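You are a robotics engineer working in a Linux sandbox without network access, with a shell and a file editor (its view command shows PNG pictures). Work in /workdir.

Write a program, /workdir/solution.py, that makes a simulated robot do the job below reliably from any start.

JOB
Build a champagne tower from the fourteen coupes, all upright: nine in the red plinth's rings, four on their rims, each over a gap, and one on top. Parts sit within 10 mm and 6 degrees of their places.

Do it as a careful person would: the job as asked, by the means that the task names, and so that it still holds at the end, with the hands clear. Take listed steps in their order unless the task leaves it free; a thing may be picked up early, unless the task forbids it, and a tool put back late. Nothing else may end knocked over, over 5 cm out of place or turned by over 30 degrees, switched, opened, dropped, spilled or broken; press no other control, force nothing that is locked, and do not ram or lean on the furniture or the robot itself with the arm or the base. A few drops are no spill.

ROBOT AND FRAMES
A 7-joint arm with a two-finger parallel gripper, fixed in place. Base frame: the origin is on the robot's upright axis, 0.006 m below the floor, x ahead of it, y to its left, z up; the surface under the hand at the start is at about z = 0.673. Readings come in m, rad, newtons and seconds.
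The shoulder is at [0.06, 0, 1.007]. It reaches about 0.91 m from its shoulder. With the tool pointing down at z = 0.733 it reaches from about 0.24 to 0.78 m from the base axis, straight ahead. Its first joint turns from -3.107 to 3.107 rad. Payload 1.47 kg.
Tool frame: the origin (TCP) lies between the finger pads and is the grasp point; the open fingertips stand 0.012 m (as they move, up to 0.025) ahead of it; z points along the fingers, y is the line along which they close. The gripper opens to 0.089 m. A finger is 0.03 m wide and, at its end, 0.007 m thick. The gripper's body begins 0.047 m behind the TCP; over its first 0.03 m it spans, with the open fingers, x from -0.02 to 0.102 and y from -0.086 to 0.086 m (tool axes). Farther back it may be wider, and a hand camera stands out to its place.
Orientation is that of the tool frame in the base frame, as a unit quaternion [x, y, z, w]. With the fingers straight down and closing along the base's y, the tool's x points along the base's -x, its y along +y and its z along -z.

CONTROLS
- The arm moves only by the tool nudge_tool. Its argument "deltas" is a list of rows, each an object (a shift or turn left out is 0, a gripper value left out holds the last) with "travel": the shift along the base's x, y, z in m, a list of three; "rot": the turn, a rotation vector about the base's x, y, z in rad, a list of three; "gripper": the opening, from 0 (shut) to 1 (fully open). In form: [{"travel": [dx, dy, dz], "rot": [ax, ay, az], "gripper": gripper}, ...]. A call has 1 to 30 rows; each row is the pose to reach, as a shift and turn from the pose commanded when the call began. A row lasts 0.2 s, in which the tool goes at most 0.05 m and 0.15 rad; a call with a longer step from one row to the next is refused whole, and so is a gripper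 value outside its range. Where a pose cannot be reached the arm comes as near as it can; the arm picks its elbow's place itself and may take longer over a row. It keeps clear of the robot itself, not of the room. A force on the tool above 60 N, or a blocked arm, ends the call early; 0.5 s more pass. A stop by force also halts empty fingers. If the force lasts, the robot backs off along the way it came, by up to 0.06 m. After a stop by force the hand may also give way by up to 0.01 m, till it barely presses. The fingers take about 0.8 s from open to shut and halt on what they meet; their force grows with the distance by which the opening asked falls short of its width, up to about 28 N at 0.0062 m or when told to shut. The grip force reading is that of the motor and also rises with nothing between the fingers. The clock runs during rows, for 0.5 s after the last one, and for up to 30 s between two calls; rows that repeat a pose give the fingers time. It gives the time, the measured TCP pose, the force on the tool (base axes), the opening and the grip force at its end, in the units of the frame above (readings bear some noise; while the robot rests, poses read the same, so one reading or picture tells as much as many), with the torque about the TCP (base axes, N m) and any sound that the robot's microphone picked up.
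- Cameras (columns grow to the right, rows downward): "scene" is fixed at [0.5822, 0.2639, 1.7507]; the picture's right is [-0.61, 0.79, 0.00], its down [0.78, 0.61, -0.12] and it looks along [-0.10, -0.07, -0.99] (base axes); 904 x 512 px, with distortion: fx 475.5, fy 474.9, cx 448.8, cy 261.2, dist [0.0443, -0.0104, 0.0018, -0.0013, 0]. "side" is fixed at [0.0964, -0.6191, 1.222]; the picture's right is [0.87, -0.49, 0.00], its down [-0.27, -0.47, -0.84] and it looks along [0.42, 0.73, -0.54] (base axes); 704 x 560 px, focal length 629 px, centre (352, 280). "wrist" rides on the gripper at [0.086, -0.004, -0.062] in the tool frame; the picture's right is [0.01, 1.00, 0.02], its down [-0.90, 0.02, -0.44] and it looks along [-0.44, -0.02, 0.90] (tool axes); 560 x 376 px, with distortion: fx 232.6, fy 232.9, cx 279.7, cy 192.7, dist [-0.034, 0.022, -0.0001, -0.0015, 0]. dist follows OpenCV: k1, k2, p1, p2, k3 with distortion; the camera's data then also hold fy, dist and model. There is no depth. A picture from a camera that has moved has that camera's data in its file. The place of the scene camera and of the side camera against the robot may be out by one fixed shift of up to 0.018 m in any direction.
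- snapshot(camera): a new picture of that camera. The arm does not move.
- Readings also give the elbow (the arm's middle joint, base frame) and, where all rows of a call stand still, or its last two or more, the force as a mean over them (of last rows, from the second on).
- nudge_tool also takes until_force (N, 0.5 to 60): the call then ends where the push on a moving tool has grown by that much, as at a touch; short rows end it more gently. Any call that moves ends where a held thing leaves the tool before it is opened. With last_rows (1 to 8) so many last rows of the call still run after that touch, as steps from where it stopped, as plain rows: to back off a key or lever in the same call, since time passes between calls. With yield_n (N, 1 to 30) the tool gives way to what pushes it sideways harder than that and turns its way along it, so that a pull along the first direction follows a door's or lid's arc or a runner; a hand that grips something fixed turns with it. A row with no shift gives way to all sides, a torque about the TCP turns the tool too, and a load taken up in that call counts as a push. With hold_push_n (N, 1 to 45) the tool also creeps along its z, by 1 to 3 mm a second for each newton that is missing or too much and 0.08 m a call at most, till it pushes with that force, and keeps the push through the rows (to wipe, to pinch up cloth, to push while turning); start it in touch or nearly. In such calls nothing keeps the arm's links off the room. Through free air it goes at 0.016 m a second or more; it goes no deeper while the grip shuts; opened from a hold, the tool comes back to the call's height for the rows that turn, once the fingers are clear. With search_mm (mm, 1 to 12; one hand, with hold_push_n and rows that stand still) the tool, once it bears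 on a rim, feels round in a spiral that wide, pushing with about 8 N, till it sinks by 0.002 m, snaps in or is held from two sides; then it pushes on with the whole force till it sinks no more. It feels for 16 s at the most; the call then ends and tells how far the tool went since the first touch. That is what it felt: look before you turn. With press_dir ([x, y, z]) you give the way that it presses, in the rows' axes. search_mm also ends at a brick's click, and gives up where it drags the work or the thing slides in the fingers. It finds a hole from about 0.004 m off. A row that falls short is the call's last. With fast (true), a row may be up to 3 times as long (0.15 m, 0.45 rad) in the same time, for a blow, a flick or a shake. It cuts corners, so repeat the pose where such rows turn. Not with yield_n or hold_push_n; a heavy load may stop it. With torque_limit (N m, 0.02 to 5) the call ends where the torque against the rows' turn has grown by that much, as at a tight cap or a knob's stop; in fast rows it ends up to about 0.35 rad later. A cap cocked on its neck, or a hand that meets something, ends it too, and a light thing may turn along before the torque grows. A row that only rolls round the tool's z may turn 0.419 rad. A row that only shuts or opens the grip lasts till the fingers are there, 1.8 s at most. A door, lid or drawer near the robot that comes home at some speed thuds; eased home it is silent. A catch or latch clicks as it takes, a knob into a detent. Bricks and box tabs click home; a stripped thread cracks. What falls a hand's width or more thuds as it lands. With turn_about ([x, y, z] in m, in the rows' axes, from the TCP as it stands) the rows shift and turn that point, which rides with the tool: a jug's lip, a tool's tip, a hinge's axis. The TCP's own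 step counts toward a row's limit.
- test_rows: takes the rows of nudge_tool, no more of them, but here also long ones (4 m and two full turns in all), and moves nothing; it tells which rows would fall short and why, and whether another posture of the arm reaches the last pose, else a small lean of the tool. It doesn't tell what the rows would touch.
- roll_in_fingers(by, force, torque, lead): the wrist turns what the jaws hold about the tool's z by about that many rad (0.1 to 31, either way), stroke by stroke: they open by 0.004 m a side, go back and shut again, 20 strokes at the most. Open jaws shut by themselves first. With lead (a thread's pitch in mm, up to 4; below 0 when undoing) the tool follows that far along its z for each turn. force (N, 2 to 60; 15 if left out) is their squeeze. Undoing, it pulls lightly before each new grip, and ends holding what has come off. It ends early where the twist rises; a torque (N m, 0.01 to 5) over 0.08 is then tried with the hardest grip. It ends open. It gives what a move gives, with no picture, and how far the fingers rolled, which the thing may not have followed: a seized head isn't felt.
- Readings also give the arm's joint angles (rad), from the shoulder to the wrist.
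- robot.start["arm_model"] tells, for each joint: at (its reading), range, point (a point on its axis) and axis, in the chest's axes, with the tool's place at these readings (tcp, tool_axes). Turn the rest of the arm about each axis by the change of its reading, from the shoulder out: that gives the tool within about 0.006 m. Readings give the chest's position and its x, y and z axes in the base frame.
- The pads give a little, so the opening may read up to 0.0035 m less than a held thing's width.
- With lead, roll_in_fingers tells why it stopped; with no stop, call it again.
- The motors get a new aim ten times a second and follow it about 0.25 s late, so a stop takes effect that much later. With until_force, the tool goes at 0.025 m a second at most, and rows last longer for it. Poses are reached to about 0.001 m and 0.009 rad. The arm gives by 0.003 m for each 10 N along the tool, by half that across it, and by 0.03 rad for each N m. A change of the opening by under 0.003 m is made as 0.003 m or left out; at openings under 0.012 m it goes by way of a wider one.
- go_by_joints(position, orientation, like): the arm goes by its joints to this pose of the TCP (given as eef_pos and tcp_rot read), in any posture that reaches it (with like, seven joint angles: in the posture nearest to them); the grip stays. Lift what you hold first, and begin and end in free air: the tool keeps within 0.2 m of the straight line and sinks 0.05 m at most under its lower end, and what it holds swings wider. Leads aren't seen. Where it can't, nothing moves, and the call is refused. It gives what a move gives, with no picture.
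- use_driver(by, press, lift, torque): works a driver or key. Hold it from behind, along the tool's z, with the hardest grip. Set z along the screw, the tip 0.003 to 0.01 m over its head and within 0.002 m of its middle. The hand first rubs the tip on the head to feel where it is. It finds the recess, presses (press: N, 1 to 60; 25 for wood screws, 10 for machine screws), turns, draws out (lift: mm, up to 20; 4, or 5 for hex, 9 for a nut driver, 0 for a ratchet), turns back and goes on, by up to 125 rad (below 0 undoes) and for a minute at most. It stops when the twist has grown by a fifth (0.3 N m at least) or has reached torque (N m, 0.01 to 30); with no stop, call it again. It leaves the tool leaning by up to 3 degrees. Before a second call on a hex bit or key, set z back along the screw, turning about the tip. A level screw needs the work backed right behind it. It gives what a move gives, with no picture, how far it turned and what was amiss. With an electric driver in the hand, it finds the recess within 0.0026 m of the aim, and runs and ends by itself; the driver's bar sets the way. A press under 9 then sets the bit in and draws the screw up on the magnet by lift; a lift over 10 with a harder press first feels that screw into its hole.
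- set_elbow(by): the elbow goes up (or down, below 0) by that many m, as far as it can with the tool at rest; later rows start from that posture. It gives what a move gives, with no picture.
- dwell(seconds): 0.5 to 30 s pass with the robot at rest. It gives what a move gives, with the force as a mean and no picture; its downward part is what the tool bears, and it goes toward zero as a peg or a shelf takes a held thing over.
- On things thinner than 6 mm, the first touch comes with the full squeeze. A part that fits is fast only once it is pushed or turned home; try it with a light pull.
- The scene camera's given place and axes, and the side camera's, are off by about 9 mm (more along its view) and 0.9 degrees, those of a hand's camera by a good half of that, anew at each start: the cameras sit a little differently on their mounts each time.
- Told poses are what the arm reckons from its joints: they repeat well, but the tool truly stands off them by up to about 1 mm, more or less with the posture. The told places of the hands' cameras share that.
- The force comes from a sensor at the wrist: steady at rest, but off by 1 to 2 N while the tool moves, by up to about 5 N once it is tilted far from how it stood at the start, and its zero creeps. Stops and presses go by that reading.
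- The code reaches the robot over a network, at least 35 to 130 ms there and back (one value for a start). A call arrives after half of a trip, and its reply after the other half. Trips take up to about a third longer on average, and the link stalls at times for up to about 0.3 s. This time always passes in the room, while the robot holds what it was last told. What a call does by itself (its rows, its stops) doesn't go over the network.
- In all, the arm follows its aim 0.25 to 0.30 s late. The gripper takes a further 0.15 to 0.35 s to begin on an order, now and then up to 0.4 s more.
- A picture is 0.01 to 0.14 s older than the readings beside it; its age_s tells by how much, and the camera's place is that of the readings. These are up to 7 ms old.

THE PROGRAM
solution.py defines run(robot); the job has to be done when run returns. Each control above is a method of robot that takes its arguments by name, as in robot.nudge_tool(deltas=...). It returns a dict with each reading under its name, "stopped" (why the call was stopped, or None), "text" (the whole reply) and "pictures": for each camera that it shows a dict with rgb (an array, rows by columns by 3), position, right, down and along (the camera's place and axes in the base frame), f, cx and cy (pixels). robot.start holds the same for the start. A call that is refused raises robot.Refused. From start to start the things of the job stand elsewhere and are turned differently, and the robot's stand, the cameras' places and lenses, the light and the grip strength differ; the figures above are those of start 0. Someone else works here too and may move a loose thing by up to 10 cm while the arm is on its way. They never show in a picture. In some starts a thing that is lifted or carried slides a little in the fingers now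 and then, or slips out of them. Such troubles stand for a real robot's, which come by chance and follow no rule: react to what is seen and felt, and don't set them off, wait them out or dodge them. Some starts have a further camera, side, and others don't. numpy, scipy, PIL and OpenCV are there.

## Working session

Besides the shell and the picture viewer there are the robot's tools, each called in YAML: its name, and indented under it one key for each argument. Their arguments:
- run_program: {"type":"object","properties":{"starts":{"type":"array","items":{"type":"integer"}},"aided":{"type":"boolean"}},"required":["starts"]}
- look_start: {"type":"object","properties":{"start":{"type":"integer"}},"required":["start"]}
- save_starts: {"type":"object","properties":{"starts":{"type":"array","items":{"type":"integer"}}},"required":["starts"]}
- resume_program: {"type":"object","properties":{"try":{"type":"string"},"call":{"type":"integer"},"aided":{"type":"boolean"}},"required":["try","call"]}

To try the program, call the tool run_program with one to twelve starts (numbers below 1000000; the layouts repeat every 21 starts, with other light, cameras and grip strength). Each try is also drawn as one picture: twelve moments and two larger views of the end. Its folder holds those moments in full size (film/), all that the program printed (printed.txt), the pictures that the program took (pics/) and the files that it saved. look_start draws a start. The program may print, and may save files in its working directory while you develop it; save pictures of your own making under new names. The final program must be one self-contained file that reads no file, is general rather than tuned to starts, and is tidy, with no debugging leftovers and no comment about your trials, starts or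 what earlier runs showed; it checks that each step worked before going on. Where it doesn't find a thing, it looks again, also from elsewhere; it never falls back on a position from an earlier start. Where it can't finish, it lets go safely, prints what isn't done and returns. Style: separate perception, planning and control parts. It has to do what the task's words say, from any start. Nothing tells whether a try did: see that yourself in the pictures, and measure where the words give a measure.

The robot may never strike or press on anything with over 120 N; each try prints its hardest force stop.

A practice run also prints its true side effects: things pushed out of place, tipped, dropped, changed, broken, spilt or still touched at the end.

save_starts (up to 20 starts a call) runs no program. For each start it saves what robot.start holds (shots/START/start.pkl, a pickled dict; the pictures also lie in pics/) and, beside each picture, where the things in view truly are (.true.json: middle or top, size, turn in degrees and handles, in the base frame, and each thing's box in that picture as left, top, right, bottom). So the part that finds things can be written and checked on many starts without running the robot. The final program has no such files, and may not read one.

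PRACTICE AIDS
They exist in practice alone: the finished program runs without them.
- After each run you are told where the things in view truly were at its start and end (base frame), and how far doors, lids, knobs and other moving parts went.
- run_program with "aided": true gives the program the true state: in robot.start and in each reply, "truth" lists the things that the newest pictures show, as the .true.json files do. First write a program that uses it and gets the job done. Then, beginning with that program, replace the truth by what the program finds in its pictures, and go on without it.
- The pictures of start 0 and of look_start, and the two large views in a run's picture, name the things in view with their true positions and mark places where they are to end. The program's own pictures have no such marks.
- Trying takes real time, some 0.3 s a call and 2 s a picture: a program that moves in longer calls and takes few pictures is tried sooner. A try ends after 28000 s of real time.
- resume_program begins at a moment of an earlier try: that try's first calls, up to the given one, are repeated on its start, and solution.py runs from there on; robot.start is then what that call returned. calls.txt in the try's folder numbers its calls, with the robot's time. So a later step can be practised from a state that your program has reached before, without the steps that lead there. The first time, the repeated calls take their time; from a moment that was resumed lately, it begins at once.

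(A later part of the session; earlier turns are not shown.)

run_program:
  starts: [10,4,9,12]
  aided: true

```text
start 10: the program ran to its end; ended at 302 s after 206 calls; force stops 0; side effects: none; picture: runs/024_start10/film.png
truly, at the start (base frame, m): red plinth middle [0.535, 0.001, 0.742], turned -170.0 degrees; champagne coupe middle [0.34, 0.093, 0.781], turned 27.0 degrees; champagne coupe middle [0.41, -0.204, 0.781], turned 168.0 degrees; champagne coupe middle [0.649, 0.339, 0.781], turned 148.0 degrees; champagne coupe middle [0.335, -0.119, 0.781], turned -103.0 degrees; champagne coupe middle [0.383, 0.476, 0.781], turned -55.0 degrees; champagne coupe middle [0.562, -0.193, 0.781], turned -94.0 degrees; champagne coupe middle [0.238, 0.33, 0.781], turned 78.0 degrees; champagne coupe middle [0.381, -0.364, 0.781], turned -45.0 degrees; champagne coupe middle [0.287, 0.204, 0.781], turned -113.0 degrees; champagne coupe middle [0.472, -0.336, 0.781], turned 58.0 degrees; champagne coupe middle [0.548, 0.248, 0.781], turned 110.0 degrees; champagne coupe middle [0.639, -0.316, 0.781], turned -52.0 degrees; champagne coupe middle [0.24, 0.429, 0.781], turned 2.0 degrees; champagne coupe middle [0.601, -0.427, 0.781], turned 31.0 degrees
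truly, at the end (base frame, m): red plinth middle [0.535, 0.001, 0.742], turned -170.0 degrees; champagne coupe middle [0.34, 0.093, 0.781], turned 27.0 degrees; champagne coupe middle [0.41, -0.204, 0.781], turned 168.0 degrees; champagne coupe middle [0.649, 0.339, 0.781], turned 148.0 degrees; champagne coupe middle [0.345, -0.078, 0.765], turned -80.0 degrees; champagne coupe middle [0.383, 0.476, 0.781], turned -55.0 degrees; champagne coupe middle [0.642, -0.326, 0.764], turned 112.0 degrees; champagne coupe middle [0.238, 0.33, 0.781], turned 78.0 degrees; champagne coupe middle [0.339, -0.395, 0.765], turned -48.0 degrees; champagne coupe middle [0.287, 0.204, 0.781], turned -113.0 degrees; champagne coupe middle [0.472, -0.336, 0.781], turned 58.0 degrees; champagne coupe middle [0.581, 0.302, 0.781], turned 110.0 degrees; champagne coupe middle [0.637, -0.338, 0.781], turned -59.0 degrees; champagne coupe middle [0.24, 0.429, 0.781], turned 2.0 degrees; champagne coupe middle [0.601, -0.427, 0.781], turned 31.0 degrees
a coupe is not where it was
The tower stands.

start 4: the program ran to its end; ended at 286 s after 180 calls; force stops 0; side effects: toast coupe1 on the floor; toast coupe13 broken; picture: runs/024_start4/film.png
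truly, at the start (base frame, m): red plinth middle [0.473, 0.257, 0.784], turned -79.0 degrees; champagne coupe middle [0.241, 0.379, 0.829], turned -170.0 degrees; champagne coupe middle [0.497, -0.219, 0.829], turned -39.0 degrees; champagne coupe middle [0.364, 0.462, 0.829], turned -51.0 degrees; champagne coupe middle [0.44, 0.063, 0.829], turned -122.0 degrees; champagne coupe middle [0.673, 0.414, 0.829], turned -129.0 degrees; champagne coupe middle [0.677, 0.203, 0.829], turned 139.0 degrees; champagne coupe middle [0.298, 0.6, 0.829], turned -19.0 degrees; champagne coupe middle [0.325, 0.044, 0.829], turned -165.0 degrees; champagne coupe middle [0.429, 0.602, 0.829], turned 166.0 degrees; champagne coupe middle [0.582, 0.086, 0.829], turned 73.0 degrees; champagne coupe middle [0.639, 0.533, 0.829], turned 17.0 degrees; champagne coupe middle [0.68, 0.043, 0.829], turned 84.0 degrees; champagne coupe middle [0.488, 0.713, 0.829], turned 146.0 degrees; champagne coupe middle [0.334, -0.119, 0.829], turned -165.0 degrees
truly, at the end (base frame, m): red plinth middle [0.473, 0.257, 0.784], turned -79.0 degrees; champagne coupe middle [0.047, 0.5, 0.023], turned -47.0 degrees; champagne coupe middle [0.497, -0.219, 0.829], turned -39.0 degrees; champagne coupe middle [0.364, 0.462, 0.829], turned -51.0 degrees; champagne coupe middle [0.44, 0.063, 0.829], turned -122.0 degrees; champagne coupe middle [0.762, 0.36, 0.807], turned -121.0 degrees; champagne coupe middle [0.677, 0.203, 0.829], turned 139.0 degrees; champagne coupe middle [0.298, 0.6, 0.829], turned -19.0 degrees; champagne coupe middle [0.325, 0.044, 0.829], turned -165.0 degrees; champagne coupe middle [0.429, 0.602, 0.829], turned 166.0 degrees; champagne coupe middle [0.577, 0.089, 0.829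], turned 76.0 degrees; champagne coupe middle [0.639, 0.533, 0.829], turned 17.0 degrees; champagne coupe middle [0.652, 0.066, 0.829], turned 65.0 degrees; champagne coupe middle [7.437, 3.785, -60.063], turned -19.0 degrees; champagne coupe middle [0.334, -0.119, 0.829], turned -165.0 degrees
The tower stands.

start 9: the program ran to its end; ended at 281 s after 189 calls; force stops 0; side effects: toast coupe3 on the floor; picture: runs/024_start9/film.png
truly, at the start (base frame, m): red plinth middle [0.502, 0.137, 0.767], turned -86.0 degrees; champagne coupe middle [0.424, 0.421, 0.805], turned -151.0 degrees; champagne coupe middle [0.287, -0.189, 0.805], turned -50.0 degrees; champagne coupe middle [0.285, 0.305, 0.805], turned 113.0 degrees; champagne coupe middle [0.326, -0.098, 0.805], turned -75.0 degrees; champagne coupe middle [0.758, 0.355, 0.805], turned -85.0 degrees; champagne coupe middle [0.584, -0.063, 0.805], turned -29.0 degrees; champagne coupe middle [0.35, 0.555, 0.805], turned 138.0 degrees; champagne coupe middle [0.268, 0.094, 0.805], turned 141.0 degrees; champagne coupe middle [0.561, 0.384, 0.805], turned -165.0 degrees; champagne coupe middle [0.719, 0.098, 0.805], turned -159.0 degrees; champagne coupe middle [0.599, 0.633, 0.805], turned 36.0 degrees; champagne coupe middle [0.648, -0.246, 0.805], turned 47.0 degrees; champagne coupe middle [0.562, 0.509, 0.805], turned -27.0 degrees; champagne coupe middle [0.49, -0.307, 0.805], turned -101.0 degrees
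truly, at the end (base frame, m): red plinth middle [0.502, 0.137, 0.767], turned -86.0 degrees; champagne coupe middle [0.424, 0.421, 0.805], turned -151.0 degrees; champagne coupe middle [0.287, -0.189, 0.805], turned -50.0 degrees; champagne coupe middle [-0.661, 1.11, 0.029], turned 99.0 degrees; champagne coupe middle [0.326, -0.098, 0.805], turned -75.0 degrees; champagne coupe middle [0.771, 0.205, 0.798], turned -138.0 degrees; champagne coupe middle [0.584, -0.063, 0.805], turned -29.0 degrees; champagne coupe middle [0.35, 0.555, 0.805], turned 138.0 degrees; champagne coupe middle [0.268, 0.094, 0.805], turned 141.0 degrees; champagne coupe middle [0.51, 0.328, 0.798], turned 102.0 degrees; champagne coupe middle [0.719, 0.098, 0.805], turned -159.0 degrees; champagne coupe middle [0.599, 0.633, 0.805], turned 36.0 degrees; champagne coupe middle [0.648, -0.246, 0.805], turned 47.0 degrees; champagne coupe middle [0.587, 0.518, 0.805], turned -27.0 degrees; champagne coupe middle [0.49, -0.307, 0.805], turned -101.0 degrees
The tower stands.

start 12: the program ran to its end; ended at 280 s after 183 calls; force stops 0; side effects: none; picture: runs/024_start12/film.png
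truly, at the start (base frame, m): red plinth middle [0.4, 0.165, 0.839], turned 50.0 degrees; champagne coupe middle [0.166, 0.237, 0.887], turned 25.0 degrees; champagne coupe middle [0.457, -0.073, 0.887], turned 152.0 degrees; champagne coupe middle [0.295, 0.345, 0.887], turned -74.0 degrees; champagne coupe middle [0.638, 0.3, 0.887], turned -156.0 degrees; champagne coupe middle [0.471, 0.359, 0.887], turned 164.0 degrees; champagne coupe middle [0.629, 0.096, 0.887], turned 50.0 degrees; champagne coupe middle [0.102, 0.323, 0.887], turned 133.0 degrees; champagne coupe middle [0.611, -0.17, 0.887], turned 96.0 degrees; champagne coupe middle [0.204, 0.615, 0.887], turned 80.0 degrees; champagne coupe middle [0.591, -0.019, 0.887], turned 137.0 degrees; champagne coupe middle [0.327, 0.457, 0.887], turned 37.0 degrees; champagne coupe middle [0.75, 0.196, 0.887], turned 45.0 degrees; champagne coupe middle [0.014, 0.474, 0.887], turned -155.0 degrees; champagne coupe middle [0.744, -0.034, 0.887], turned -21.0 degrees
truly, at the end (base frame, m): red plinth middle [0.4, 0.165, 0.839], turned 50.0 degrees; champagne coupe middle [0.166, 0.237, 0.887], turned 25.0 degrees; champagne coupe middle [0.457, -0.073, 0.887], turned 152.0 degrees; champagne coupe middle [0.18, 0.41, 0.866], turned -115.0 degrees; champagne coupe middle [0.638, 0.3, 0.887], turned -156.0 degrees; champagne coupe middle [0.432, 0.4, 0.887], turned 164.0 degrees; champagne coupe middle [0.629, 0.096, 0.887], turned 50.0 degrees; champagne coupe middle [0.043, 0.328, 0.887], turned 133.0 degrees; champagne coupe middle [0.611, -0.17, 0.887], turned 96.0 degrees; champagne coupe middle [0.204, 0.615, 0.887], turned 80.0 degrees; champagne coupe middle [0.591, -0.019, 0.887], turned 137.0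 degrees; champagne coupe middle [0.327, 0.457, 0.887], turned 37.0 degrees; champagne coupe middle [0.75, 0.196, 0.887], turned 45.0 degrees; champagne coupe middle [0.014, 0.474, 0.887], turned -155.0 degrees; champagne coupe middle [0.764, -0.173, 0.866], turned 7.0 degrees
The tower stands.
```

```bash
cd /workdir; ls; wc -l src/*; cat mk.sh; cat src/a_common.py
```

```text
__pycache__
dev.py
exp
final.py
lg.sh
m_scene.png
m_side.png
m_wrist.png
mk.sh
pics
runs
shots
solution.py
src
src_v1
src_v2
src_v3
start0
sumr.sh
survey.py
z.png
   81 src/a_common.py
  400 src/b_perception.py
  260 src/c_planning.py
  134 src/d_control.py
  460 src/e_task.py
   68 src/z_debug.py
 1403 total
#!/bin/bash
cd /workdir; cat src/[a-e]_*.py > final.py; if [ "$1" = final ]; then cp final.py solution.py; else cat final.py src/z_debug.py $1 > solution.py; fi; python3 -m py_compile solution.py
"""Builds a champagne tower of 9 + 4 + 1 coupes on the red plinth.

Perception calibrates the hand camera on the plinth's rings and fits a model of
the coupe to the edges in its pictures. Planning chooses where to pinch the
bowl's wall and how to hold the arm. Control moves the arm and checks each move.
The task part ties the three together.
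"""
from dataclasses import dataclass, replace
from itertools import product

import cv2
import numpy as np
from scipy.optimize import least_squares
from scipy.spatial.transform import Rotation

UP = np.array([0.0, 0.0, 1.0])
COUPES = 14


class Setback(Exception):
    """A step did not work; another attempt may."""


# ------------------------------------------------------------------ geometry

def turn(vector):
    return Rotation.from_rotvec(vector).as_matrix()


def turn_between(first, second):
    """The rotation vector that takes the axes `first` to the axes `second`."""
    return Rotation.from_matrix(second @ first.T).as_rotvec()


def unit(vector):
    return vector / np.linalg.norm(vector, axis=-1, keepdims=True)


def wrap(angle):
    return (angle + np.pi) % (2 * np.pi) - np.pi


def level(angle):
    """The level unit vector with this bearing."""
    return np.array([np.cos(angle), np.sin(angle), 0.0])


def apart(first, second):
    """The distance between points as seen from above."""
    return np.linalg.norm((np.asarray(first) - second)[..., :2], axis=-1)


def among(point, others, within=0.015):
    return any(np.linalg.norm(point - other) < within for other in others)


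def at_height(point, z):
    return np.array([point[0], point[1], z])


@dataclass(frozen=True, eq=False)
class Pose:
    place: np.ndarray
    axes: np.ndarray

    def __matmul__(self, other):
        return Pose(self.point(other.place), self.axes @ other.axes)

    def point(self, local):
        return self.place + np.asarray(local) @ self.axes.T

    def inverse(self):
        return Pose(-self.place @ self.axes, self.axes.T)

    def shifted(self, shift):
        return Pose(self.place + shift, self.axes)

    def at_height(self, z):
        return Pose(at_height(self.place, z), self.axes)
```

```bash
cd /workdir; cat src/b_perception.py
```

```text
# ---------------------------------------------------------------- perception

@dataclass(frozen=True)
class Circle:
    """A circle on a round thing, at a depth along its axis. It is sampled at
    `count` points; with a band it is a line of that half width, else an edge."""
    radius: float
    depth: float
    count: int
    weight: float
    band: float = 0.0


@dataclass(frozen=True, eq=False)
class Plinth:
    """The middle of its top, its turn, and the spacing of its rings."""
    centre: np.ndarray
    yaw: float
    pitch: float

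    @property
    def circles(self):
        return (Circle(0.414 * self.pitch, 0.0, 24, 1.0, 0.018 * self.pitch),)

    @property
    def rings(self):
        return self.point([complex(i, j) for i, j in product((-1, 0, 1), repeat=2)])

    def point(self, cells):
        """Points of the top, from complex numbers that count ring spacings."""
        spots = np.asarray(cells) * self.pitch * np.exp(1j * self.yaw)
        return self.centre + np.stack([spots.real, spots.imag, 0 * spots.real], -1)

    def distance(self, points):
        """How far points lie outside its edge, as seen from above."""
        local = (points - self.centre) @ turn(self.yaw * UP)
        return np.abs(local[..., :2]).max(-1) - 1.65 * self.pitch


@dataclass(frozen=True)
class Shape:
    """A coupe's size. The coupes and the plinth are made in proportion."""
    pitch: float
    height: float

    @property
    def radius(self):
        return 0.4725 * self.pitch

    @property
    def flare(self):
        """The angle by which the top of the bowl's wall leans outward."""
        return 0.165 * self.radius / self.height

    @property
    def plinth_height(self):
        return self.height / 6

    @property
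    def circles(self):
        """Its rim, the top of its stem, the knob under the stem, and its foot."""
        p, h = self.pitch, self.height
        return (Circle(self.radius, 0.005 * h, 24, 0.45, 0.012 * p), Circle(0.086 * p, 0.438 * h, 8, 0.13),
                Circle(0.096 * p, 0.937 * h, 8, 0.14), Circle(0.3875 * p, 0.972 * h, 16, 0.28))


class View:
    """A picture with its camera's model, corrected by the calibration `error`:
    shift (3), turn (3), focal scale (1) and shift of the centre (2)."""

    def __init__(self, picture, error=np.zeros(9)):
        self.rgb = np.asarray(picture["rgb"])
        axes = np.column_stack([picture[k] for k in ("right", "down", "along")])
        self.told = Pose(np.array(picture["position"], float), Rotation.from_matrix(axes).as_matrix())
        self.told_focal = np.array([picture["f"], picture.get("fy", picture["f"])])
        self.told_centre = np.array([picture["cx"], picture["cy"]])
        self.dist = np.array(picture.get("dist", np.zeros(5)), float)
        self.size = np.array(self.rgb.shape[1::-1])
        self.free = np.ones(self.rgb.shape[:2], np.float32)
        self.fields = {}
        self.correct(error)

    def correct(self, error):
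        self.pose = self.told @ Pose(error[:3], turn(error[3:6]))
        self.focal = self.told_focal * (1 + error[6])
        self.centre = self.told_centre + error[7:9]
        return self

    def project(self, points):
        local = (points - self.pose.place) @ self.pose.axes
        depth = np.maximum(local[..., 2], 1e-3)
        x, y = local[..., 0] / depth, local[..., 1] / depth
        k1, k2, p1, p2, k3 = self.dist
        r = np.minimum(x * x + y * y, 2.5)
        gain = 1 + r * (k1 + r * (k2 + r * k3)) + np.clip(2 * (p1 * y + p2 * x), -0.1, 0.1)
        return np.stack([x * gain + p2 * r, y * gain + p1 * r], -1) * self.focal + self.centre

    def on_level(self, pixels, z):
        """Where the rays through these pixels meet the level plane at z."""
        bent = (np.asarray(pixels, float).reshape(-1, 1, 2) - self.centre) / self.focal
        flat = cv2.undistortPoints(bent, np.eye(3), self.dist)[:, 0]
        rays = np.column_stack([flat, np.ones(len(flat))]) @ self.pose.axes.T
        return self.pose.place + rays * (z - self.pose.place[2]) / np.minimum(rays[:, 2:], -1e-3)

    def shows(self, points, margin=10):
        pixels = self.project(points)
        return np.all((pixels > margin) & (pixels < self.size - margin), axis=-1)

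    def hide(self, corners):
        """Leaves out what lies behind the convex body with these corners."""
        pixels = np.clip(self.project(corners), -2000, 2000).astype(np.int32)
        cv2.fillConvexPoly(self.free, cv2.convexHull(pixels), 0)

    def edges(self, blur):
        """Per pixel: the colour gradient's doubled angle, as a vector of length
        up to 1, and whether the sight is free."""
        if not self.fields:
            image = np.sqrt(self.rgb.astype(np.float32) + 4)
            gx, gy = cv2.Scharr(image, -1, 1, 0), cv2.Scharr(image, -1, 0, 1)
            energy = (gx * gx + gy * gy).sum(2)
            gain = self.free / (np.sqrt(energy) + np.sqrt(1.5 * np.median(energy)) + 1e-3) ** 2
            self.fields[0] = np.dstack([gain * (gx * gx - gy * gy).sum(2), 2 * gain * (gx * gy).sum(2), self.free])
        if blur not in self.fields:
            self.fields[blur] = cv2.GaussianBlur(self.fields[0], (0, 0), blur)
        return self.fields[blur]

    def match(self, outlines, blur):
        """For each circle of each outline: how much runs along edges, and how much is in sight."""
        pixels, normals, weights = outlines
        found = cv2.remap(self.edges(blur), pixels.real.astype(np.float32),
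                          pixels.imag.astype(np.float32), cv2.INTER_LINEAR)
        doubled = normals * normals
        return (found[..., 0] * doubled.real + found[..., 1] * doubled.imag) @ weights.T, found[..., 2] @ weights.T


def red_patch(view):
    """The pixel in the middle of the largest red patch, or None."""
    red, green, blue = cv2.GaussianBlur(view.rgb, (0, 0), 1).astype(int).transpose(2, 0, 1)
    mask = (red > 1.2 * green + 10) & (red > blue) & (red - green > 1.5 * (green - blue))
    mask = cv2.morphologyEx(mask.astype(np.uint8), cv2.MORPH_CLOSE, np.ones((7, 7), np.uint8))
    mask = cv2.morphologyEx(mask, cv2.MORPH_OPEN, np.ones((11, 11), np.uint8))
    count, _, stats, middles = cv2.connectedComponentsWithStats(mask)
    return middles[1 + stats[1:, cv2.CC_STAT_AREA].argmax()] if count > 1 else None


def red_discs(view, z):
    """Round red areas inside bright lines, laid on the level z: x, y and radius."""
    green = cv2.GaussianBlur(view.rgb[..., 1], (0, 0), 0.6)
    lines = cv2.morphologyEx(green, cv2.MORPH_TOPHAT, np.ones((9, 9), np.uint8))
    contours, tree = cv2.findContours((lines > 22).astype(np.uint8), cv2.RETR_CCOMP, cv2.CHAIN_APPROX_NONE)
    discs = []
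    for index, contour in enumerate(contours):
        if tree[0, index, 3] < 0 or len(contour) < 30:
            continue
        pixels = contour[:, 0]
        inner = np.round(0.6 * pixels + 0.4 * pixels.mean(0)).astype(int)
        colour = np.median(view.rgb[inner[:, 1], inner[:, 0]], axis=0)
        points = view.on_level(pixels, z)[:, :2]
        terms = np.column_stack([2 * points, np.ones(len(points))])
        centre = np.linalg.lstsq(terms, (points ** 2).sum(1), rcond=None)[0][:2]
        radii = np.linalg.norm(points - centre, axis=1)
        if colour[0] > 1.1 * colour[1] and radii.std() < 0.04 * radii.mean():
            discs.append([*centre, radii.mean()])
    return np.reshape(discs, (-1, 3))


@dataclass(frozen=True, eq=False)
class RingSighting:
    """Rings in one view: their cells, their pixels, and the plinth that they
    would make if it had the usual size."""
    view: View
    cells: np.ndarray
    pixels: np.ndarray
    plinth: Plinth

    def misfit(self, plinth):
        quarters = np.round((self.plinth.yaw - plinth.yaw) / (np.pi / 2))
        return self.view.project(plinth.point(self.cells * 1j ** quarters)) - self.pixels


def find_rings(view, pitch=0.08):
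    """The plinth's 3 x 3 rings in this view, or None."""
    z = view.pose.place[2] - 1
    discs = red_discs(view, z)
    if len(discs) < 5:
        return None
    radius = np.median(discs[:, 2])
    spots = (discs[:, 0] + 1j * discs[:, 1])[np.abs(discs[:, 2] / radius - 1) < 0.15]
    steps = (spots[:, None] - spots).ravel()
    steps = steps[np.abs(np.abs(steps) / radius - 2.55) < 0.45]
    if len(steps) < 6:
        return None
    step = np.median(np.abs(steps)) * np.exp(0.25j * np.angle((steps ** 4).sum()))
    cells = (spots - spots[np.abs(spots - spots.mean()).argmin()]) / step
    on_grid = np.abs(cells - np.round(cells)) < 0.15
    cells, spots = np.round(cells[on_grid]), spots[on_grid]
    if len(cells) < 5 or np.ptp(cells.real) != 2 or np.ptp(cells.imag) != 2:
        return None
    cells -= complex(cells.real.min() + 1, cells.imag.min() + 1)
    pixels = view.project(np.column_stack([spots.real, spots.imag, np.full(len(spots), z)]))
    middle, eye = (spots - cells * step).mean(), view.pose.place
    centre = eye + (np.array([middle.real, middle.imag, z]) - eye) * pitch / abs(step)
    return RingSighting(view, cells, pixels, Plinth(centre, np.angle(step), pitch))


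def calibrate(sightings):
    """The plinth, the hand camera's error and the misfit left in the worst view, in pixels."""
    usual_error = np.array([0.004] * 3 + [0.008] * 3 + [0.006, 1.5, 1.5])

    def misfit(x):
        plinth = Plinth(x[:3], x[3], x[4])
        for sighting in sightings:
            sighting.view.correct(x[5:])
        return np.concatenate([s.misfit(plinth).ravel() for s in sightings] + [0.5 * x[5:] / usual_error])

    first = sightings[-1].plinth
    fit = least_squares(misfit, np.r_[first.centre, first.yaw, first.pitch, np.zeros(9)],
                        loss="soft_l1", x_scale="jac")
    misfit(fit.x)
    plinth = Plinth(fit.x[:3], fit.x[3], fit.x[4])
    return plinth, fit.x[5:], max(np.median(np.abs(s.misfit(plinth))) for s in sightings)


def outlines(view, circles, tops, axes, detail=1):
    """The outlines of round things with these tops and axes: pixels and normals as
    complex numbers, a row for each thing, and each column's weight in each circle."""
    axes = np.reshape(axes, (-1, 3))
    first = unit(np.cross(axes, [0.48, 0.64, 0.6]))
    second = np.cross(axes, first)
    parts = []
    for circle, own in zip(circles, np.eye(len(circles))):
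        angles = np.linspace(0, 2 * np.pi, circle.count * detail, endpoint=False)[:, None]
        spokes = first[:, None] * np.cos(angles) + second[:, None] * np.sin(angles)
        points = (tops - circle.depth * axes)[:, None] + circle.radius * spokes
        pixels = view.project(points) @ [1, 1j]
        normals = 1j * (np.roll(pixels, 1, 1) - np.roll(pixels, -1, 1))
        normals /= np.abs(normals) + 1e-9
        weights = np.outer(own, np.full(len(angles), circle.weight / len(angles)))
        if circle.band:
            width = circle.band * view.focal[0] / np.linalg.norm(points - view.pose.place, axis=-1)
            parts += [(pixels + s * normals * np.maximum(width, 0.8), normals, weights / 2) for s in (-1, 1)]
        else:
            parts.append((pixels, normals, weights))
    return [np.concatenate(part, axis=-1) for part in zip(*parts)]


def share(found, sight, least):
    """The share of an outline that edges confirm; at least `least` outlines should be in sight.
    The plinth's rings look like feet, so the topmost circle has to be confirmed by itself too."""
    whole = found.sum(-1) / np.maximum(sight.sum(-1), least)
    top = found[..., 0] / np.maximum(sight[..., 0], 0.4 * least)
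    return np.minimum(whole, 1.4 * top)


def edge_support(views, circles, tops, blur, detail=1, axes=UP):
    """For round things with these tops and axes: the share of their outline that the views confirm."""
    sums = np.zeros((2, len(tops), len(circles)))
    for view in views:
        shown = np.flatnonzero(view.shows(tops, -20) & (np.linalg.norm(tops - view.pose.place, axis=1) < 0.7))
        for first in range(0, len(shown), 4000):
            part = shown[first:first + 4000]
            lines = outlines(view, circles, tops[part], axes[part] if axes.ndim > 1 else axes, detail)
            sums[:, part] += view.match(lines, blur)
    return share(*sums, 0.5 * np.clip(len(views), 1, 3))


def square(half, step):
    """A level grid of shifts round the origin."""
    line = np.arange(-round(half / step), round(half / step) + 1) * step
    return np.stack(np.meshgrid(line, line, [0.0]), -1).reshape(-1, 3)


def displaced(rim, axis, pivot, trials):
    """Rims and axes of a coupe after each trial's shift (3) and turn about the pivot (3)."""
    turns = turn(trials[:, 3:])
    return pivot + trials[:, :3] + turns @ (rim - pivot), turns @ axis


def climb(score, spread, blurs):
    """The best trial near zero, by a cross-entropy search on ever sharper edges."""
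    random = np.random.default_rng(0)
    mean, cover = np.zeros(len(spread)), np.diag(spread ** 2)
    for blur in blurs:
        trials = random.multivariate_normal(mean, cover, 400)
        best = trials[np.argsort(score(trials, blur))[-30:]]
        mean, cover = best.mean(0), 0.15 * cover + np.cov(best.T)
    return mean[None]


def fit_plinth(views, plinth, reach):
    """The plinth as it stands now, within reach of where it was, and its support."""
    step, offsets = 0.002, square(reach + 1.5 * plinth.pitch, 0.002)
    chart = edge_support(views, plinth.circles, plinth.centre + offsets, 1.0)
    chart = chart.reshape(round(np.sqrt(len(offsets))), -1)
    shifts, fits = square(reach, step), []
    for yaw in plinth.yaw + np.radians(np.arange(-45, 45)):
        rings = shifts[:, None] + Plinth(np.zeros(3), yaw, plinth.pitch).rings
        columns, rows, _ = (np.round(rings / step).astype(int) + len(chart) // 2).T
        support = chart[rows, columns].mean(0)
        fits.append((Plinth(plinth.centre + shifts[support.argmax()], yaw, plinth.pitch), support.max()))
    return refine_plinth(views, max(fits, key=lambda fit: fit[1])[0])


def refine_plinth(views, plinth):
    """The best place and turn very near the plinth's own, and the support there."""
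    shifts, fits = square(0.002, 0.0004), []
    for yaw in plinth.yaw + np.radians(np.linspace(-1, 1, 9)):
        rings = shifts[:, None] + replace(plinth, yaw=yaw).rings
        support = edge_support(views, plinth.circles, rings.reshape(-1, 3), 0).reshape(-1, 9).mean(1)
        fits.append((Plinth(plinth.centre + shifts[support.argmax()], yaw, plinth.pitch), support.max()))
    return max(fits, key=lambda fit: fit[1])


def fit_standing(views, shape, rim, reach=0.006):
    """The best place for an upright coupe within reach of this one, and its support."""
    for half, step, blur in ((reach, 0.0015, 1.0), (0.0018, 0.0003, 0)):
        rims = rim + square(half, step)
        support = edge_support(views, shape.circles, rims, blur, 2)
        rim = rims[support.argmax()]
    return rim, support.max()


def strongest(places, support, spacing, most):
    """The indices of the best supported places, no two of them nearer than the spacing."""
    chosen, left = [], np.arange(len(places))
    while len(chosen) < most and len(left):
        chosen.append(left[support[left].argmax()])
        left = left[apart(places[left], places[chosen[-1]]) > spacing]
    return chosen


def find_standing(views, shape, rims, most):
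    """Upright coupes among the places `rims`: a list of (rim, support), best first."""
    peaks = strongest(rims, edge_support(views, shape.circles, rims, 1.0), 1.6 * shape.radius, most)
    return sorted((fit_standing(views, shape, rim) for rim in rims[peaks]), key=lambda fit: -fit[1])


def fit_lying(views, shape, rim, axis, spread=(0.005, 0.12)):
    """The best rim and axis near these for a coupe that lies on its side, and the support there."""
    middle = rim - 0.5 * shape.height * axis

    def score(trials, blur):
        rims, axes = displaced(rim, axis, middle, trials)
        return edge_support(views, shape.circles, rims, blur, 2, axes)

    best = climb(score, np.repeat(spread, 3), [2, 2, 1, 1, 1, 0, 0, 0, 0])
    rims, axes = displaced(rim, axis, middle, best)
    return rims[0], axes[0], score(best, 0)[0]


def find_lying(views, shape, spots, most):
    """Coupes that lie over any of the spots: a list of (rim, axis, support), best first."""
    slope = (shape.radius - shape.circles[-1].radius) / shape.height
    axes = unit(np.array([level(angle) + slope * UP for angle in np.radians(np.arange(0, 360, 12))]))
    offsets = 0.5 * shape.height * axes * [1, 1, 0] + shape.radius * UP
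    support = np.array([edge_support(views, shape.circles, spots + offset, 2, axes=axis)
                        for offset, axis in zip(offsets, axes)])
    ways = support.argmax(0)
    peaks = strongest(spots, support.max(0), 0.8 * shape.radius, most)
    fits = [fit_lying(views, shape, spots[peak] + offsets[ways[peak]], axes[ways[peak]]) for peak in peaks]
    middles = np.array([rim - 0.5 * shape.height * axis for rim, axis, _ in fits])
    return [fits[best] for best in strongest(middles, np.array([fit[2] for fit in fits]), shape.radius, most)]


def measure_shape(views, plinth):
    """The coupes' size: the height at which the views agree best on those near the plinth."""
    def rims_at(spots, shape):
        return spots + (shape.height - shape.plinth_height) * UP

    def agreement(shape, spots, reach):
        return sum(fit_standing(views, shape, rims_at(spot, shape), reach)[1] for spot in spots)

    spots = plinth.centre + square(0.36, 0.005)
    spots = spots[plinth.distance(spots) > 0.02]
    shapes = [Shape(plinth.pitch, height) for height in np.arange(0.076, 0.13, 0.004)]
    support = np.max([edge_support(views, s.circles, rims_at(spots, s), 1.5) for s in shapes[2::3]], axis=0)
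    spots = spots[strongest(spots, support, plinth.pitch, 4)]
    rough = max(shapes, key=lambda shape: agreement(shape, spots, 0.006))
    heights = rough.height + np.linspace(-0.003, 0.003, 13)
    return max((Shape(plinth.pitch, h) for h in heights), key=lambda shape: agreement(shape, spots, 0.006))


def fit_held(view, shape, rim, axis, pinch, spread):
    """The coupe in the fingers: the middle of its rim, its axis and its support.

    The search starts at this rim and axis, shifts the coupe and turns it about the
    pinched point; spread is the expected size of each (m, rad)."""
    def match(trials, blur, detail):
        return view.match(outlines(view, shape.circles, *displaced(rim, axis, pinch, trials), detail), blur)

    def score(trials, blur):
        return match(trials, blur, 2)[0].sum(1)

    plans = (([4, 3, 2, 2, 1, 1, 0, 0, 0, 0], 1.0), ([2, 2, 1, 1, 1, 0, 0, 0, 0], 0.7), ([1, 1, 1, 0, 0, 0, 0], 0.3))
    best = max((climb(score, width * np.repeat(spread, 3), blurs) for blurs, width in plans),
               key=lambda trial: match(trial, 0, 3)[0].sum())
    rims, axes = displaced(rim, axis, pinch, best)
    return rims[0], axes[0], share(*match(best, 0, 3), 0.5)[0]
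```

```bash
cd /workdir; cat src/c_planning.py src/d_control.py
```

```text
# ------------------------------------------------------------------ planning

FULL_OPENING = 0.089
PINCH_OPENING = 0.020
FINGERTIP = 0.024   # ahead of the TCP, with the fingers nearly shut
HEADROOM = 0.03     # kept between the rims and whatever passes over them
LEANS = np.radians([0, 15, 30, 40, 50, 56])

# Balls (x, y, z, radius) in the tool frame that cover the hand and its camera.
BODY = np.array([[0, -0.04, -0.06, 0.028], [0, 0.04, -0.06, 0.028], [0.088, 0, -0.07, 0.032],
                 [0, 0, -0.11, 0.055], [0, 0, -0.17, 0.05], [0, 0, -0.24, 0.06]])
FINGER = np.array([[x, y, z, r] for x in (-0.01, 0, 0.01)
                   for y, z, r in ((0.013, 0.019, 0.006), (0.017, 0.002, 0.008), (0.02, -0.02, 0.013))])


def finger(side):
    return FINGER * [1, side, 1, 1]


HAND = np.vstack([BODY, finger(1), finger(-1)])


def placed(pose, balls):
    return np.column_stack([pose.point(balls[:, :3]), balls[:, 3]])


def hand_axes(heading, lean=0.0):
    """Fingers down with the camera toward the heading, then leaning so that they point that way."""
    return turn(heading * UP) @ np.diag([1.0, -1.0, -1.0]) @ turn([0, lean, 0])


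def clearance(balls, rims, radius):
    """The least gap between balls and upright coupes, taken as columns under their rims."""
    if not len(rims):
        return np.inf
    offsets = balls[:, None, :3] - np.asarray(rims)
    beside, above = np.linalg.norm(offsets[..., :2], axis=-1) - radius, offsets[..., 2]
    return (np.hypot(np.maximum(beside, 0), np.maximum(above, 0)) - balls[:, 3:]).min()


class Kinematics:
    """The arm's model."""

    def __init__(self, start):
        model = start["arm_model"]
        chest = Pose(np.array(start["chest position"]), np.array(start["chest axes"]).T)
        self.rest, self.limits = np.array(model["at"]), np.array(model["range"])
        self.points, self.axes = chest.point(model["point"]), np.array(model["axis"]) @ chest.axes.T
        self.tool = chest @ Pose(np.array(model["tcp"]), np.array(model["tool_axes"]).T)
        self.shoulder = self.points[1]

    def bearing(self, point):
        return np.arctan2(point[1] - self.shoulder[1], point[0] - self.shoulder[0])

    def twist(self, pose):
        """The hand's heading against the direction in which the arm reaches."""
        return wrap(np.arctan2(pose.axes[0, 1], -pose.axes[1, 1]) - self.bearing(pose.place))

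    def wrist(self, pose):
        back, along = pose.point([0, 0, -0.247]), pose.axes[:, 2]
        outward = level(self.bearing(back))
        return back - 0.076 * unit(outward - along * (outward @ along))

    def stretch(self, pose):
        return np.linalg.norm(self.wrist(pose) - self.shoulder)

    def reaches(self, pose, limit=0.642):
        ahead = (self.wrist(pose) - self.shoulder) @ level(self.bearing(pose.place))
        return ahead > 0.1 and 0.15 < self.stretch(pose) < limit

    def forward(self, joints):
        """The tool's pose, and each joint's point and axis."""
        chain, points, axes = Pose(np.zeros(3), np.eye(3)), [], []
        for turned, point, axis in zip(turn(self.axes * (joints - self.rest)[:, None]), self.points, self.axes):
            points.append(chain.point(point))
            axes.append(chain.axes @ axis)
            chain = chain @ Pose(point - turned @ point, turned)
        return chain @ self.tool, np.array(points), np.array(axes)

    def solve(self, pose, near=None):
        """Joint angles for the pose, or None: near these angles, or else with the elbow up and the forearm unturned."""
        joints = np.array([self.bearing(pose.place), 0.2, 0, 1.7, 0, 1.2, -self.twist(pose)] if near is None else near)
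        liked, pull = joints, np.array([0, 0, 0.5, 0, 0.3, 0, 0])
        for count in range(80):
            tool, points, axes = self.forward(joints)
            error = np.r_[pose.place - tool.place, turn_between(tool.axes, pose.axes)]
            if np.linalg.norm(error) < 3e-4:
                within = np.all((joints > self.limits[:, 0] + 0.03) & (joints < self.limits[:, 1] - 0.03))
                return joints if near is not None or (within and abs(joints[4]) < 1.9) else None
            jacobian = np.hstack([np.cross(axes, tool.place - points), axes]).T
            step = pull * (liked - joints) * (count < 30)
            damping = (1e-6 + 0.02 * error @ error) * np.eye(6)
            step += jacobian.T @ np.linalg.solve(jacobian @ jacobian.T + damping, error - jacobian @ step)
            joints = joints + step * min(1, 0.25 / np.abs(step).max())
        return None

    def balls(self, joints, carried):
        """Balls that cover the arm, and those that ride with the tool."""
        tool, points, _ = self.forward(joints)
        links = np.vstack([np.linspace(points[1], points[3], 4)[2:], np.linspace(points[3], points[5], 7)[1:]])
        return np.column_stack([links, np.full(len(links), 0.06)]), placed(tool, carried)


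@dataclass(frozen=True)
class Grip:
    """A pinch on the bowl's wall: the hand's lean, and the side (tool y) on which the bowl is."""
    lean: float
    side: int

    def depth(self, shape):
        """How far the fingers reach under the rim: as far as the wall is straight."""
        return shape.height * np.interp(self.lean, (0, 0.26, 0.52), (0.175, 0.205, 0.22))

    def pose(self, rim, heading, shape):
        """The tool's pose, such that the pads lie along the wall and the inner one bears on both its edges."""
        axes, slope, depth = hand_axes(heading, self.lean), np.tan(self.lean), self.depth(shape)
        behind, ahead = depth * slope, min(depth / max(slope, 1e-6), 0.03 * np.cos(self.lean))
        bulge = (behind + ahead) ** 2 / (8 * shape.radius)
        inward = self.side * axes[:, 1]
        corner = -depth * UP - level(heading) * (ahead - behind) / 2
        wall = Pose(rim - inward * (shape.radius + 0.0003 - bulge / 2), turn(shape.flare * np.cross(inward, UP)))
        return wall @ Pose(corner - axes @ [-0.015, 0, FINGERTIP], axes)


@dataclass(frozen=True)
class Approach:
    """One way to pinch a coupe where it stands or is to stand."""
    grip: Grip
    heading: float
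    cost: float


@dataclass(frozen=True)
class Slot:
    """A place in the tower: its tier, and its cell in ring spacings."""
    tier: int
    cell: complex

    def rim(self, plinth, shape):
        """The bowls nearly touch, so the coupes use some of the play that the rings leave."""
        return plinth.point(1.018 * self.cell) + (self.tier + 1) * shape.height * UP

    def bears(self, other):
        return other.tier == self.tier + 1 and abs(other.cell - self.cell) < 1


SLOTS = [Slot(tier, complex(i, j) - (2 - tier) * (0.5 + 0.5j))
         for tier in range(3) for i in range(3 - tier) for j in range(3 - tier)]


class Planner:
    """Chooses grips, routes and viewpoints. `rims` are always the coupes to keep clear of."""

    def __init__(self, kinematics, shape, floor):
        self.kinematics, self.shape, self.floor = kinematics, shape, floor
        self.tried = []    # rim and tool of each pinch so far: a new attempt prefers another side

    def over(self, rim, rims):
        """How far a coupe has to rise from this place to pass over its neighbours."""
        tops = [other[2] for other in rims if apart(other, rim) < 3.5 * self.shape.radius and other[2] < rim[2] + 0.03]
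        return max(tops + [self.floor]) + self.shape.height + HEADROOM - rim[2]

    def approach(self, rim, grip, rims, limit):
        """The best heading for this grip at this place, or None."""
        arm, radius, lift = self.kinematics, self.shape.radius, self.over(rim, rims) * UP
        options = []
        for twist in np.radians(np.arange(-130, 131, 10)):
            heading = arm.bearing(rim) + twist
            pose = grip.pose(rim, heading, self.shape)
            if abs(twist) * grip.lean > 0.55 or not all(arm.reaches(p, limit) for p in (pose, pose.shifted(lift))):
                continue
            finger_room = clearance(placed(pose, finger(-grip.side)), rims, radius)
            body_room = clearance(placed(pose, BODY), rims, radius)
            if finger_room < 0.003 or body_room < 0.012:
                continue
            stretches = arm.stretch(pose), arm.stretch(pose.shifted(lift))
            camera_out = apart(pose.point(BODY[2, :3]), arm.shoulder)
            excess = np.maximum([0.014 - finger_room, 0.035 - body_room, max(stretches) - 0.59,
                                 0.22 - min(stretches), camera_out - 0.7, 0.3 - camera_out], 0)
            cost = excess @ [60, 20, 10, 10, 3, 5] + 0.04 * abs(twist) + 0.5 * grip.lean * (1 + abs(twist))
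            cost += 0.25 * among(np.r_[rim, pose.place], self.tried, 0.025)
            options.append((cost, heading, pose))
        for cost, heading, pose in sorted(options, key=lambda option: option[0])[:6]:
            low, high = arm.solve(pose), arm.solve(pose.shifted(lift))
            if low is None or high is None or np.abs(low - high).max() > 0.8:
                continue
            if clearance(arm.balls(low, BODY)[0], rims, radius) > 0.015:
                return Approach(grip, heading, cost)
        return None

    def transfer(self, source, target, rims):
        """The approaches at both ends of the best way to move a coupe, or None."""
        pairs = []
        for lean, side in product(LEANS, (1, -1)):
            if pairs and lean > min(a.cost + b.cost for a, b in pairs):
                break
            take = self.approach(source, Grip(lean, side), rims, 0.642)
            leave = take and self.approach(target, Grip(lean, side), rims, 0.625)
            if leave:
                pairs.append((take, leave))
        return min(pairs, key=lambda pair: pair[0].cost + pair[1].cost, default=None)

    def urgency(self, rim, plinth):
        """Coupes that stand askew on the plinth go first, the highest before the others.
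        Those that are far off, behind the plinth or beside it should go while the tower is low."""
        if plinth.distance(rim) < 0:
            return 10 + rim[2]
        shoulder = self.kinematics.shoulder
        under_arm = apart(np.linspace(shoulder, rim, 20), plinth.centre).min()
        reach = apart(rim, shoulder)
        return 3 * max(0, reach - 0.66) + max(0, 0.3 - under_arm) + max(0, 0.3 - reach) + 0.1 * reach

    def next_slot(self, free, plinth):
        """The lowest tier first and its far end first, which leaves the near side to the fingers."""
        return min(free, key=lambda s: (s.tier, -apart(plinth.point(s.cell), self.kinematics.shoulder)))

    def room(self, joints, carried, rims):
        links, tool = self.kinematics.balls(joints, carried)
        return min(clearance(np.vstack([links, tool]), rims, self.shape.radius),
                   (tool[:, 2] - tool[:, 3]).min() - self.floor)

    def raised(self, pose, z):
        """The pose at this height or above, drawn in as far as the arm needs."""
        pose = pose.at_height(max(z, pose.place[2]))
        for _ in range(30):
            if self.kinematics.stretch(pose) < 0.645:
                break
            pose = pose.shifted(-0.01 * level(self.kinematics.bearing(pose.place)))
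        return pose

    def route(self, joints, start, goal, carried, rims):
        """Two poses, over the start and over the goal, between which the joints can swing freely."""
        arm = self.kinematics
        last = arm.solve(goal)
        if last is None:
            return None
        least = min(0.025, self.room(joints, carried, rims), self.room(last, carried, rims)) - 0.005
        for z in min(start.place[2], goal.place[2]) + np.arange(0, 0.5, 0.02):
            tops = self.raised(start, z), self.raised(goal, z)
            corners = [joints, arm.solve(tops[0], joints), arm.solve(tops[1]), last]
            if any(corner is None for corner in corners):
                continue
            path = np.vstack([np.linspace(a, b, int(np.abs(b - a).max() / 0.04) + 2)
                              for a, b in zip(corners, corners[1:])])
            if all(self.room(posture, carried, rims) > least for posture in path):
                return tops
        return None

    def viewpoint(self, mount, target, twist, leans, distance, carried, rims):
        """A free pose from which the hand camera looks at the target, or None."""
        sight = unit(mount.axes @ [0, -0.12, 1])
        for lean, further in product(leans, (0, 0.08)):
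            axes = hand_axes(self.kinematics.bearing(target) + np.radians(twist), np.radians(lean))
            pose = Pose(target - axes @ (mount.place + (distance + further) * sight), axes)
            joints = self.kinematics.solve(pose) if self.kinematics.reaches(pose, 0.63) else None
            if joints is not None and joints[3] < 2.8 and self.room(joints, carried, rims) > HEADROOM:
                return pose
        return None


# ------------------------------------------------------------------- control

class Arm:
    """Moves the tool and keeps track of the pose that is commanded."""

    def __init__(self, robot):
        self.robot, self.reading = robot, robot.start
        self.kinematics = Kinematics(robot.start)
        self.aim = self.pose

    @property
    def pose(self):
        return Pose(np.array(self.reading["eef_pos"]), Rotation.from_quat(self.reading["tcp_rot"]).as_matrix())

    @property
    def joints(self):
        return np.array(self.reading["joint angles"])

    @property
    def side(self):
        """The way that the hand is twisted, 1 or -1."""
        return 1 if self.joints[-1] < 0 else -1

    @property
    def opening(self):
        return self.reading["opening"]

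    @property
    def pinching(self):
        return 0.002 < self.opening < 0.016 and self.reading["grip_force"] > 5

    def arrived(self, goal):
        """Tells whether the last call reached its goal, and takes up where it left the arm."""
        near = (np.linalg.norm(self.pose.place - goal.place) < 0.004
                and np.linalg.norm(turn_between(self.pose.axes, goal.axes)) < 0.03)
        there = near and not self.reading["stopped"]
        self.aim = goal if there else self.pose
        return there

    def follow(self, poses, opening=None, **options):
        for first in range(0, len(poses), 30):
            part = poses[first:first + 30]
            rows = [{"travel": (pose.place - self.aim.place).tolist(),
                     "rot": turn_between(self.aim.axes, pose.axes).tolist()} for pose in part]
            if opening is not None:
                rows[0]["gripper"] = opening / FULL_OPENING
            self.reading = self.robot.nudge_tool(deltas=rows, **options)
            if not self.arrived(part[-1]):
                return False
        return True

    @staticmethod
    def line(start, goal, step):
        shift, rotation = goal.place - start.place, turn_between(start.axes, goal.axes)
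        count = int(max(np.linalg.norm(shift) / step, np.linalg.norm(rotation) / 0.1)) + 1
        return [Pose(start.place + t * shift, turn(t * rotation) @ start.axes) for t in np.arange(1, count + 1) / count]

    def move(self, goal, step=0.03):
        if not self.follow(self.line(self.aim, goal, step) + [goal]):
            raise Setback(f"a move ended early ({self.reading['stopped'] or 'out of reach'})")

    def feel(self, stages, force):
        """Goes through the stages (pose, step) until something pushes back; tells whether it did."""
        starts = [self.aim] + [pose for pose, _ in stages]
        poses = [pose for start, stage in zip(starts, stages) for pose in self.line(start, *stage)]
        if not self.follow(poses, until_force=force) and not self.reading["stopped"]:
            raise Setback("a move ended early (out of reach)")
        return bool(self.reading["stopped"])

    def weigh(self, pose):
        """The upward force on the tool once it rests at this pose."""
        self.follow([pose] * 4)
        return self.reading.get("mean force", self.reading["ft_force"])[2]

    def touch_down(self, depth, step=0.00035):
        """Sinks by tiny steps until something takes over a part of the load's weight; tells whether it did."""
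        forces = [self.weigh(self.aim)]
        for _ in range(round(depth / step)):
            limit = np.median(forces) + 0.4
            forces.append(self.weigh(self.aim.shifted(-step * UP)))
            if forces[-1] > limit and self.weigh(self.aim) > limit:
                return True
        return False

    def swing(self, goal):
        """A long move by the joints, which keeps the elbow up; along an arc if that is refused."""
        try:
            self.reading = self.robot.go_by_joints(
                position=goal.place.tolist(), orientation=Rotation.from_matrix(goal.axes).as_quat().tolist(),
                like=self.kinematics.solve(goal).tolist())
            there = self.arrived(goal)
        except self.robot.Refused:
            there = self.follow(self.arc(goal))
        if not there:
            raise Setback(f"a move ended early ({self.reading['stopped'] or 'out of reach'})")

    def arc(self, goal):
        """Poses round the robot's axis that turn the hand the way that its last joint allows."""
        arm, start = self.kinematics, self.aim
        sweep = arm.bearing(goal.place) - arm.bearing(start.place)
        spin = sweep + arm.twist(goal) - wrap(arm.twist(start) - self.side) - self.side
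        shift = (goal.place - arm.shoulder) @ turn(sweep * UP) - (start.place - arm.shoulder)
        rest = turn_between(start.axes, turn(-spin * UP) @ goal.axes)
        count = int(max((np.linalg.norm(shift) + 0.9 * abs(sweep)) / 0.04, (abs(spin) + np.linalg.norm(rest)) / 0.12)) + 1
        return [Pose(arm.shoulder + turn(t * sweep * UP) @ (start.place - arm.shoulder + t * shift),
                     turn(t * spin * UP) @ turn(t * rest) @ start.axes) for t in np.arange(1, count + 1) / count] + [goal]

    def set_opening(self, opening):
        self.follow([self.aim] * 2, opening)

    def rest(self):
        self.reading = self.robot.dwell(seconds=0.5)


class HandCamera:
    """Takes calibrated views in which the fingers are masked."""

    def __init__(self, arm):
        self.arm, self.error = arm, np.zeros(9)
        self.mount = arm.pose.inverse() @ View(arm.reading["pictures"]["wrist"]).told

    def tool(self, view):
        return view.told @ self.mount.inverse()

    def look(self):
        view = View(self.arm.robot.snapshot(camera="wrist")["pictures"]["wrist"], self.error)
        inner = self.arm.opening / 2
        tip = FINGERTIP + 0.002 - 0.012 * (self.arm.opening / FULL_OPENING) ** 2
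        for side, (thickness, back) in product((1, -1), ((0.008, 0), (0.014, 0.018), (0.022, 0.04))):
            corners = product((-0.016, 0.016), (side * (inner - 0.001), side * (inner + thickness)), (tip - back, -0.04))
            view.hide(self.tool(view).point(list(corners)))
        return view
```

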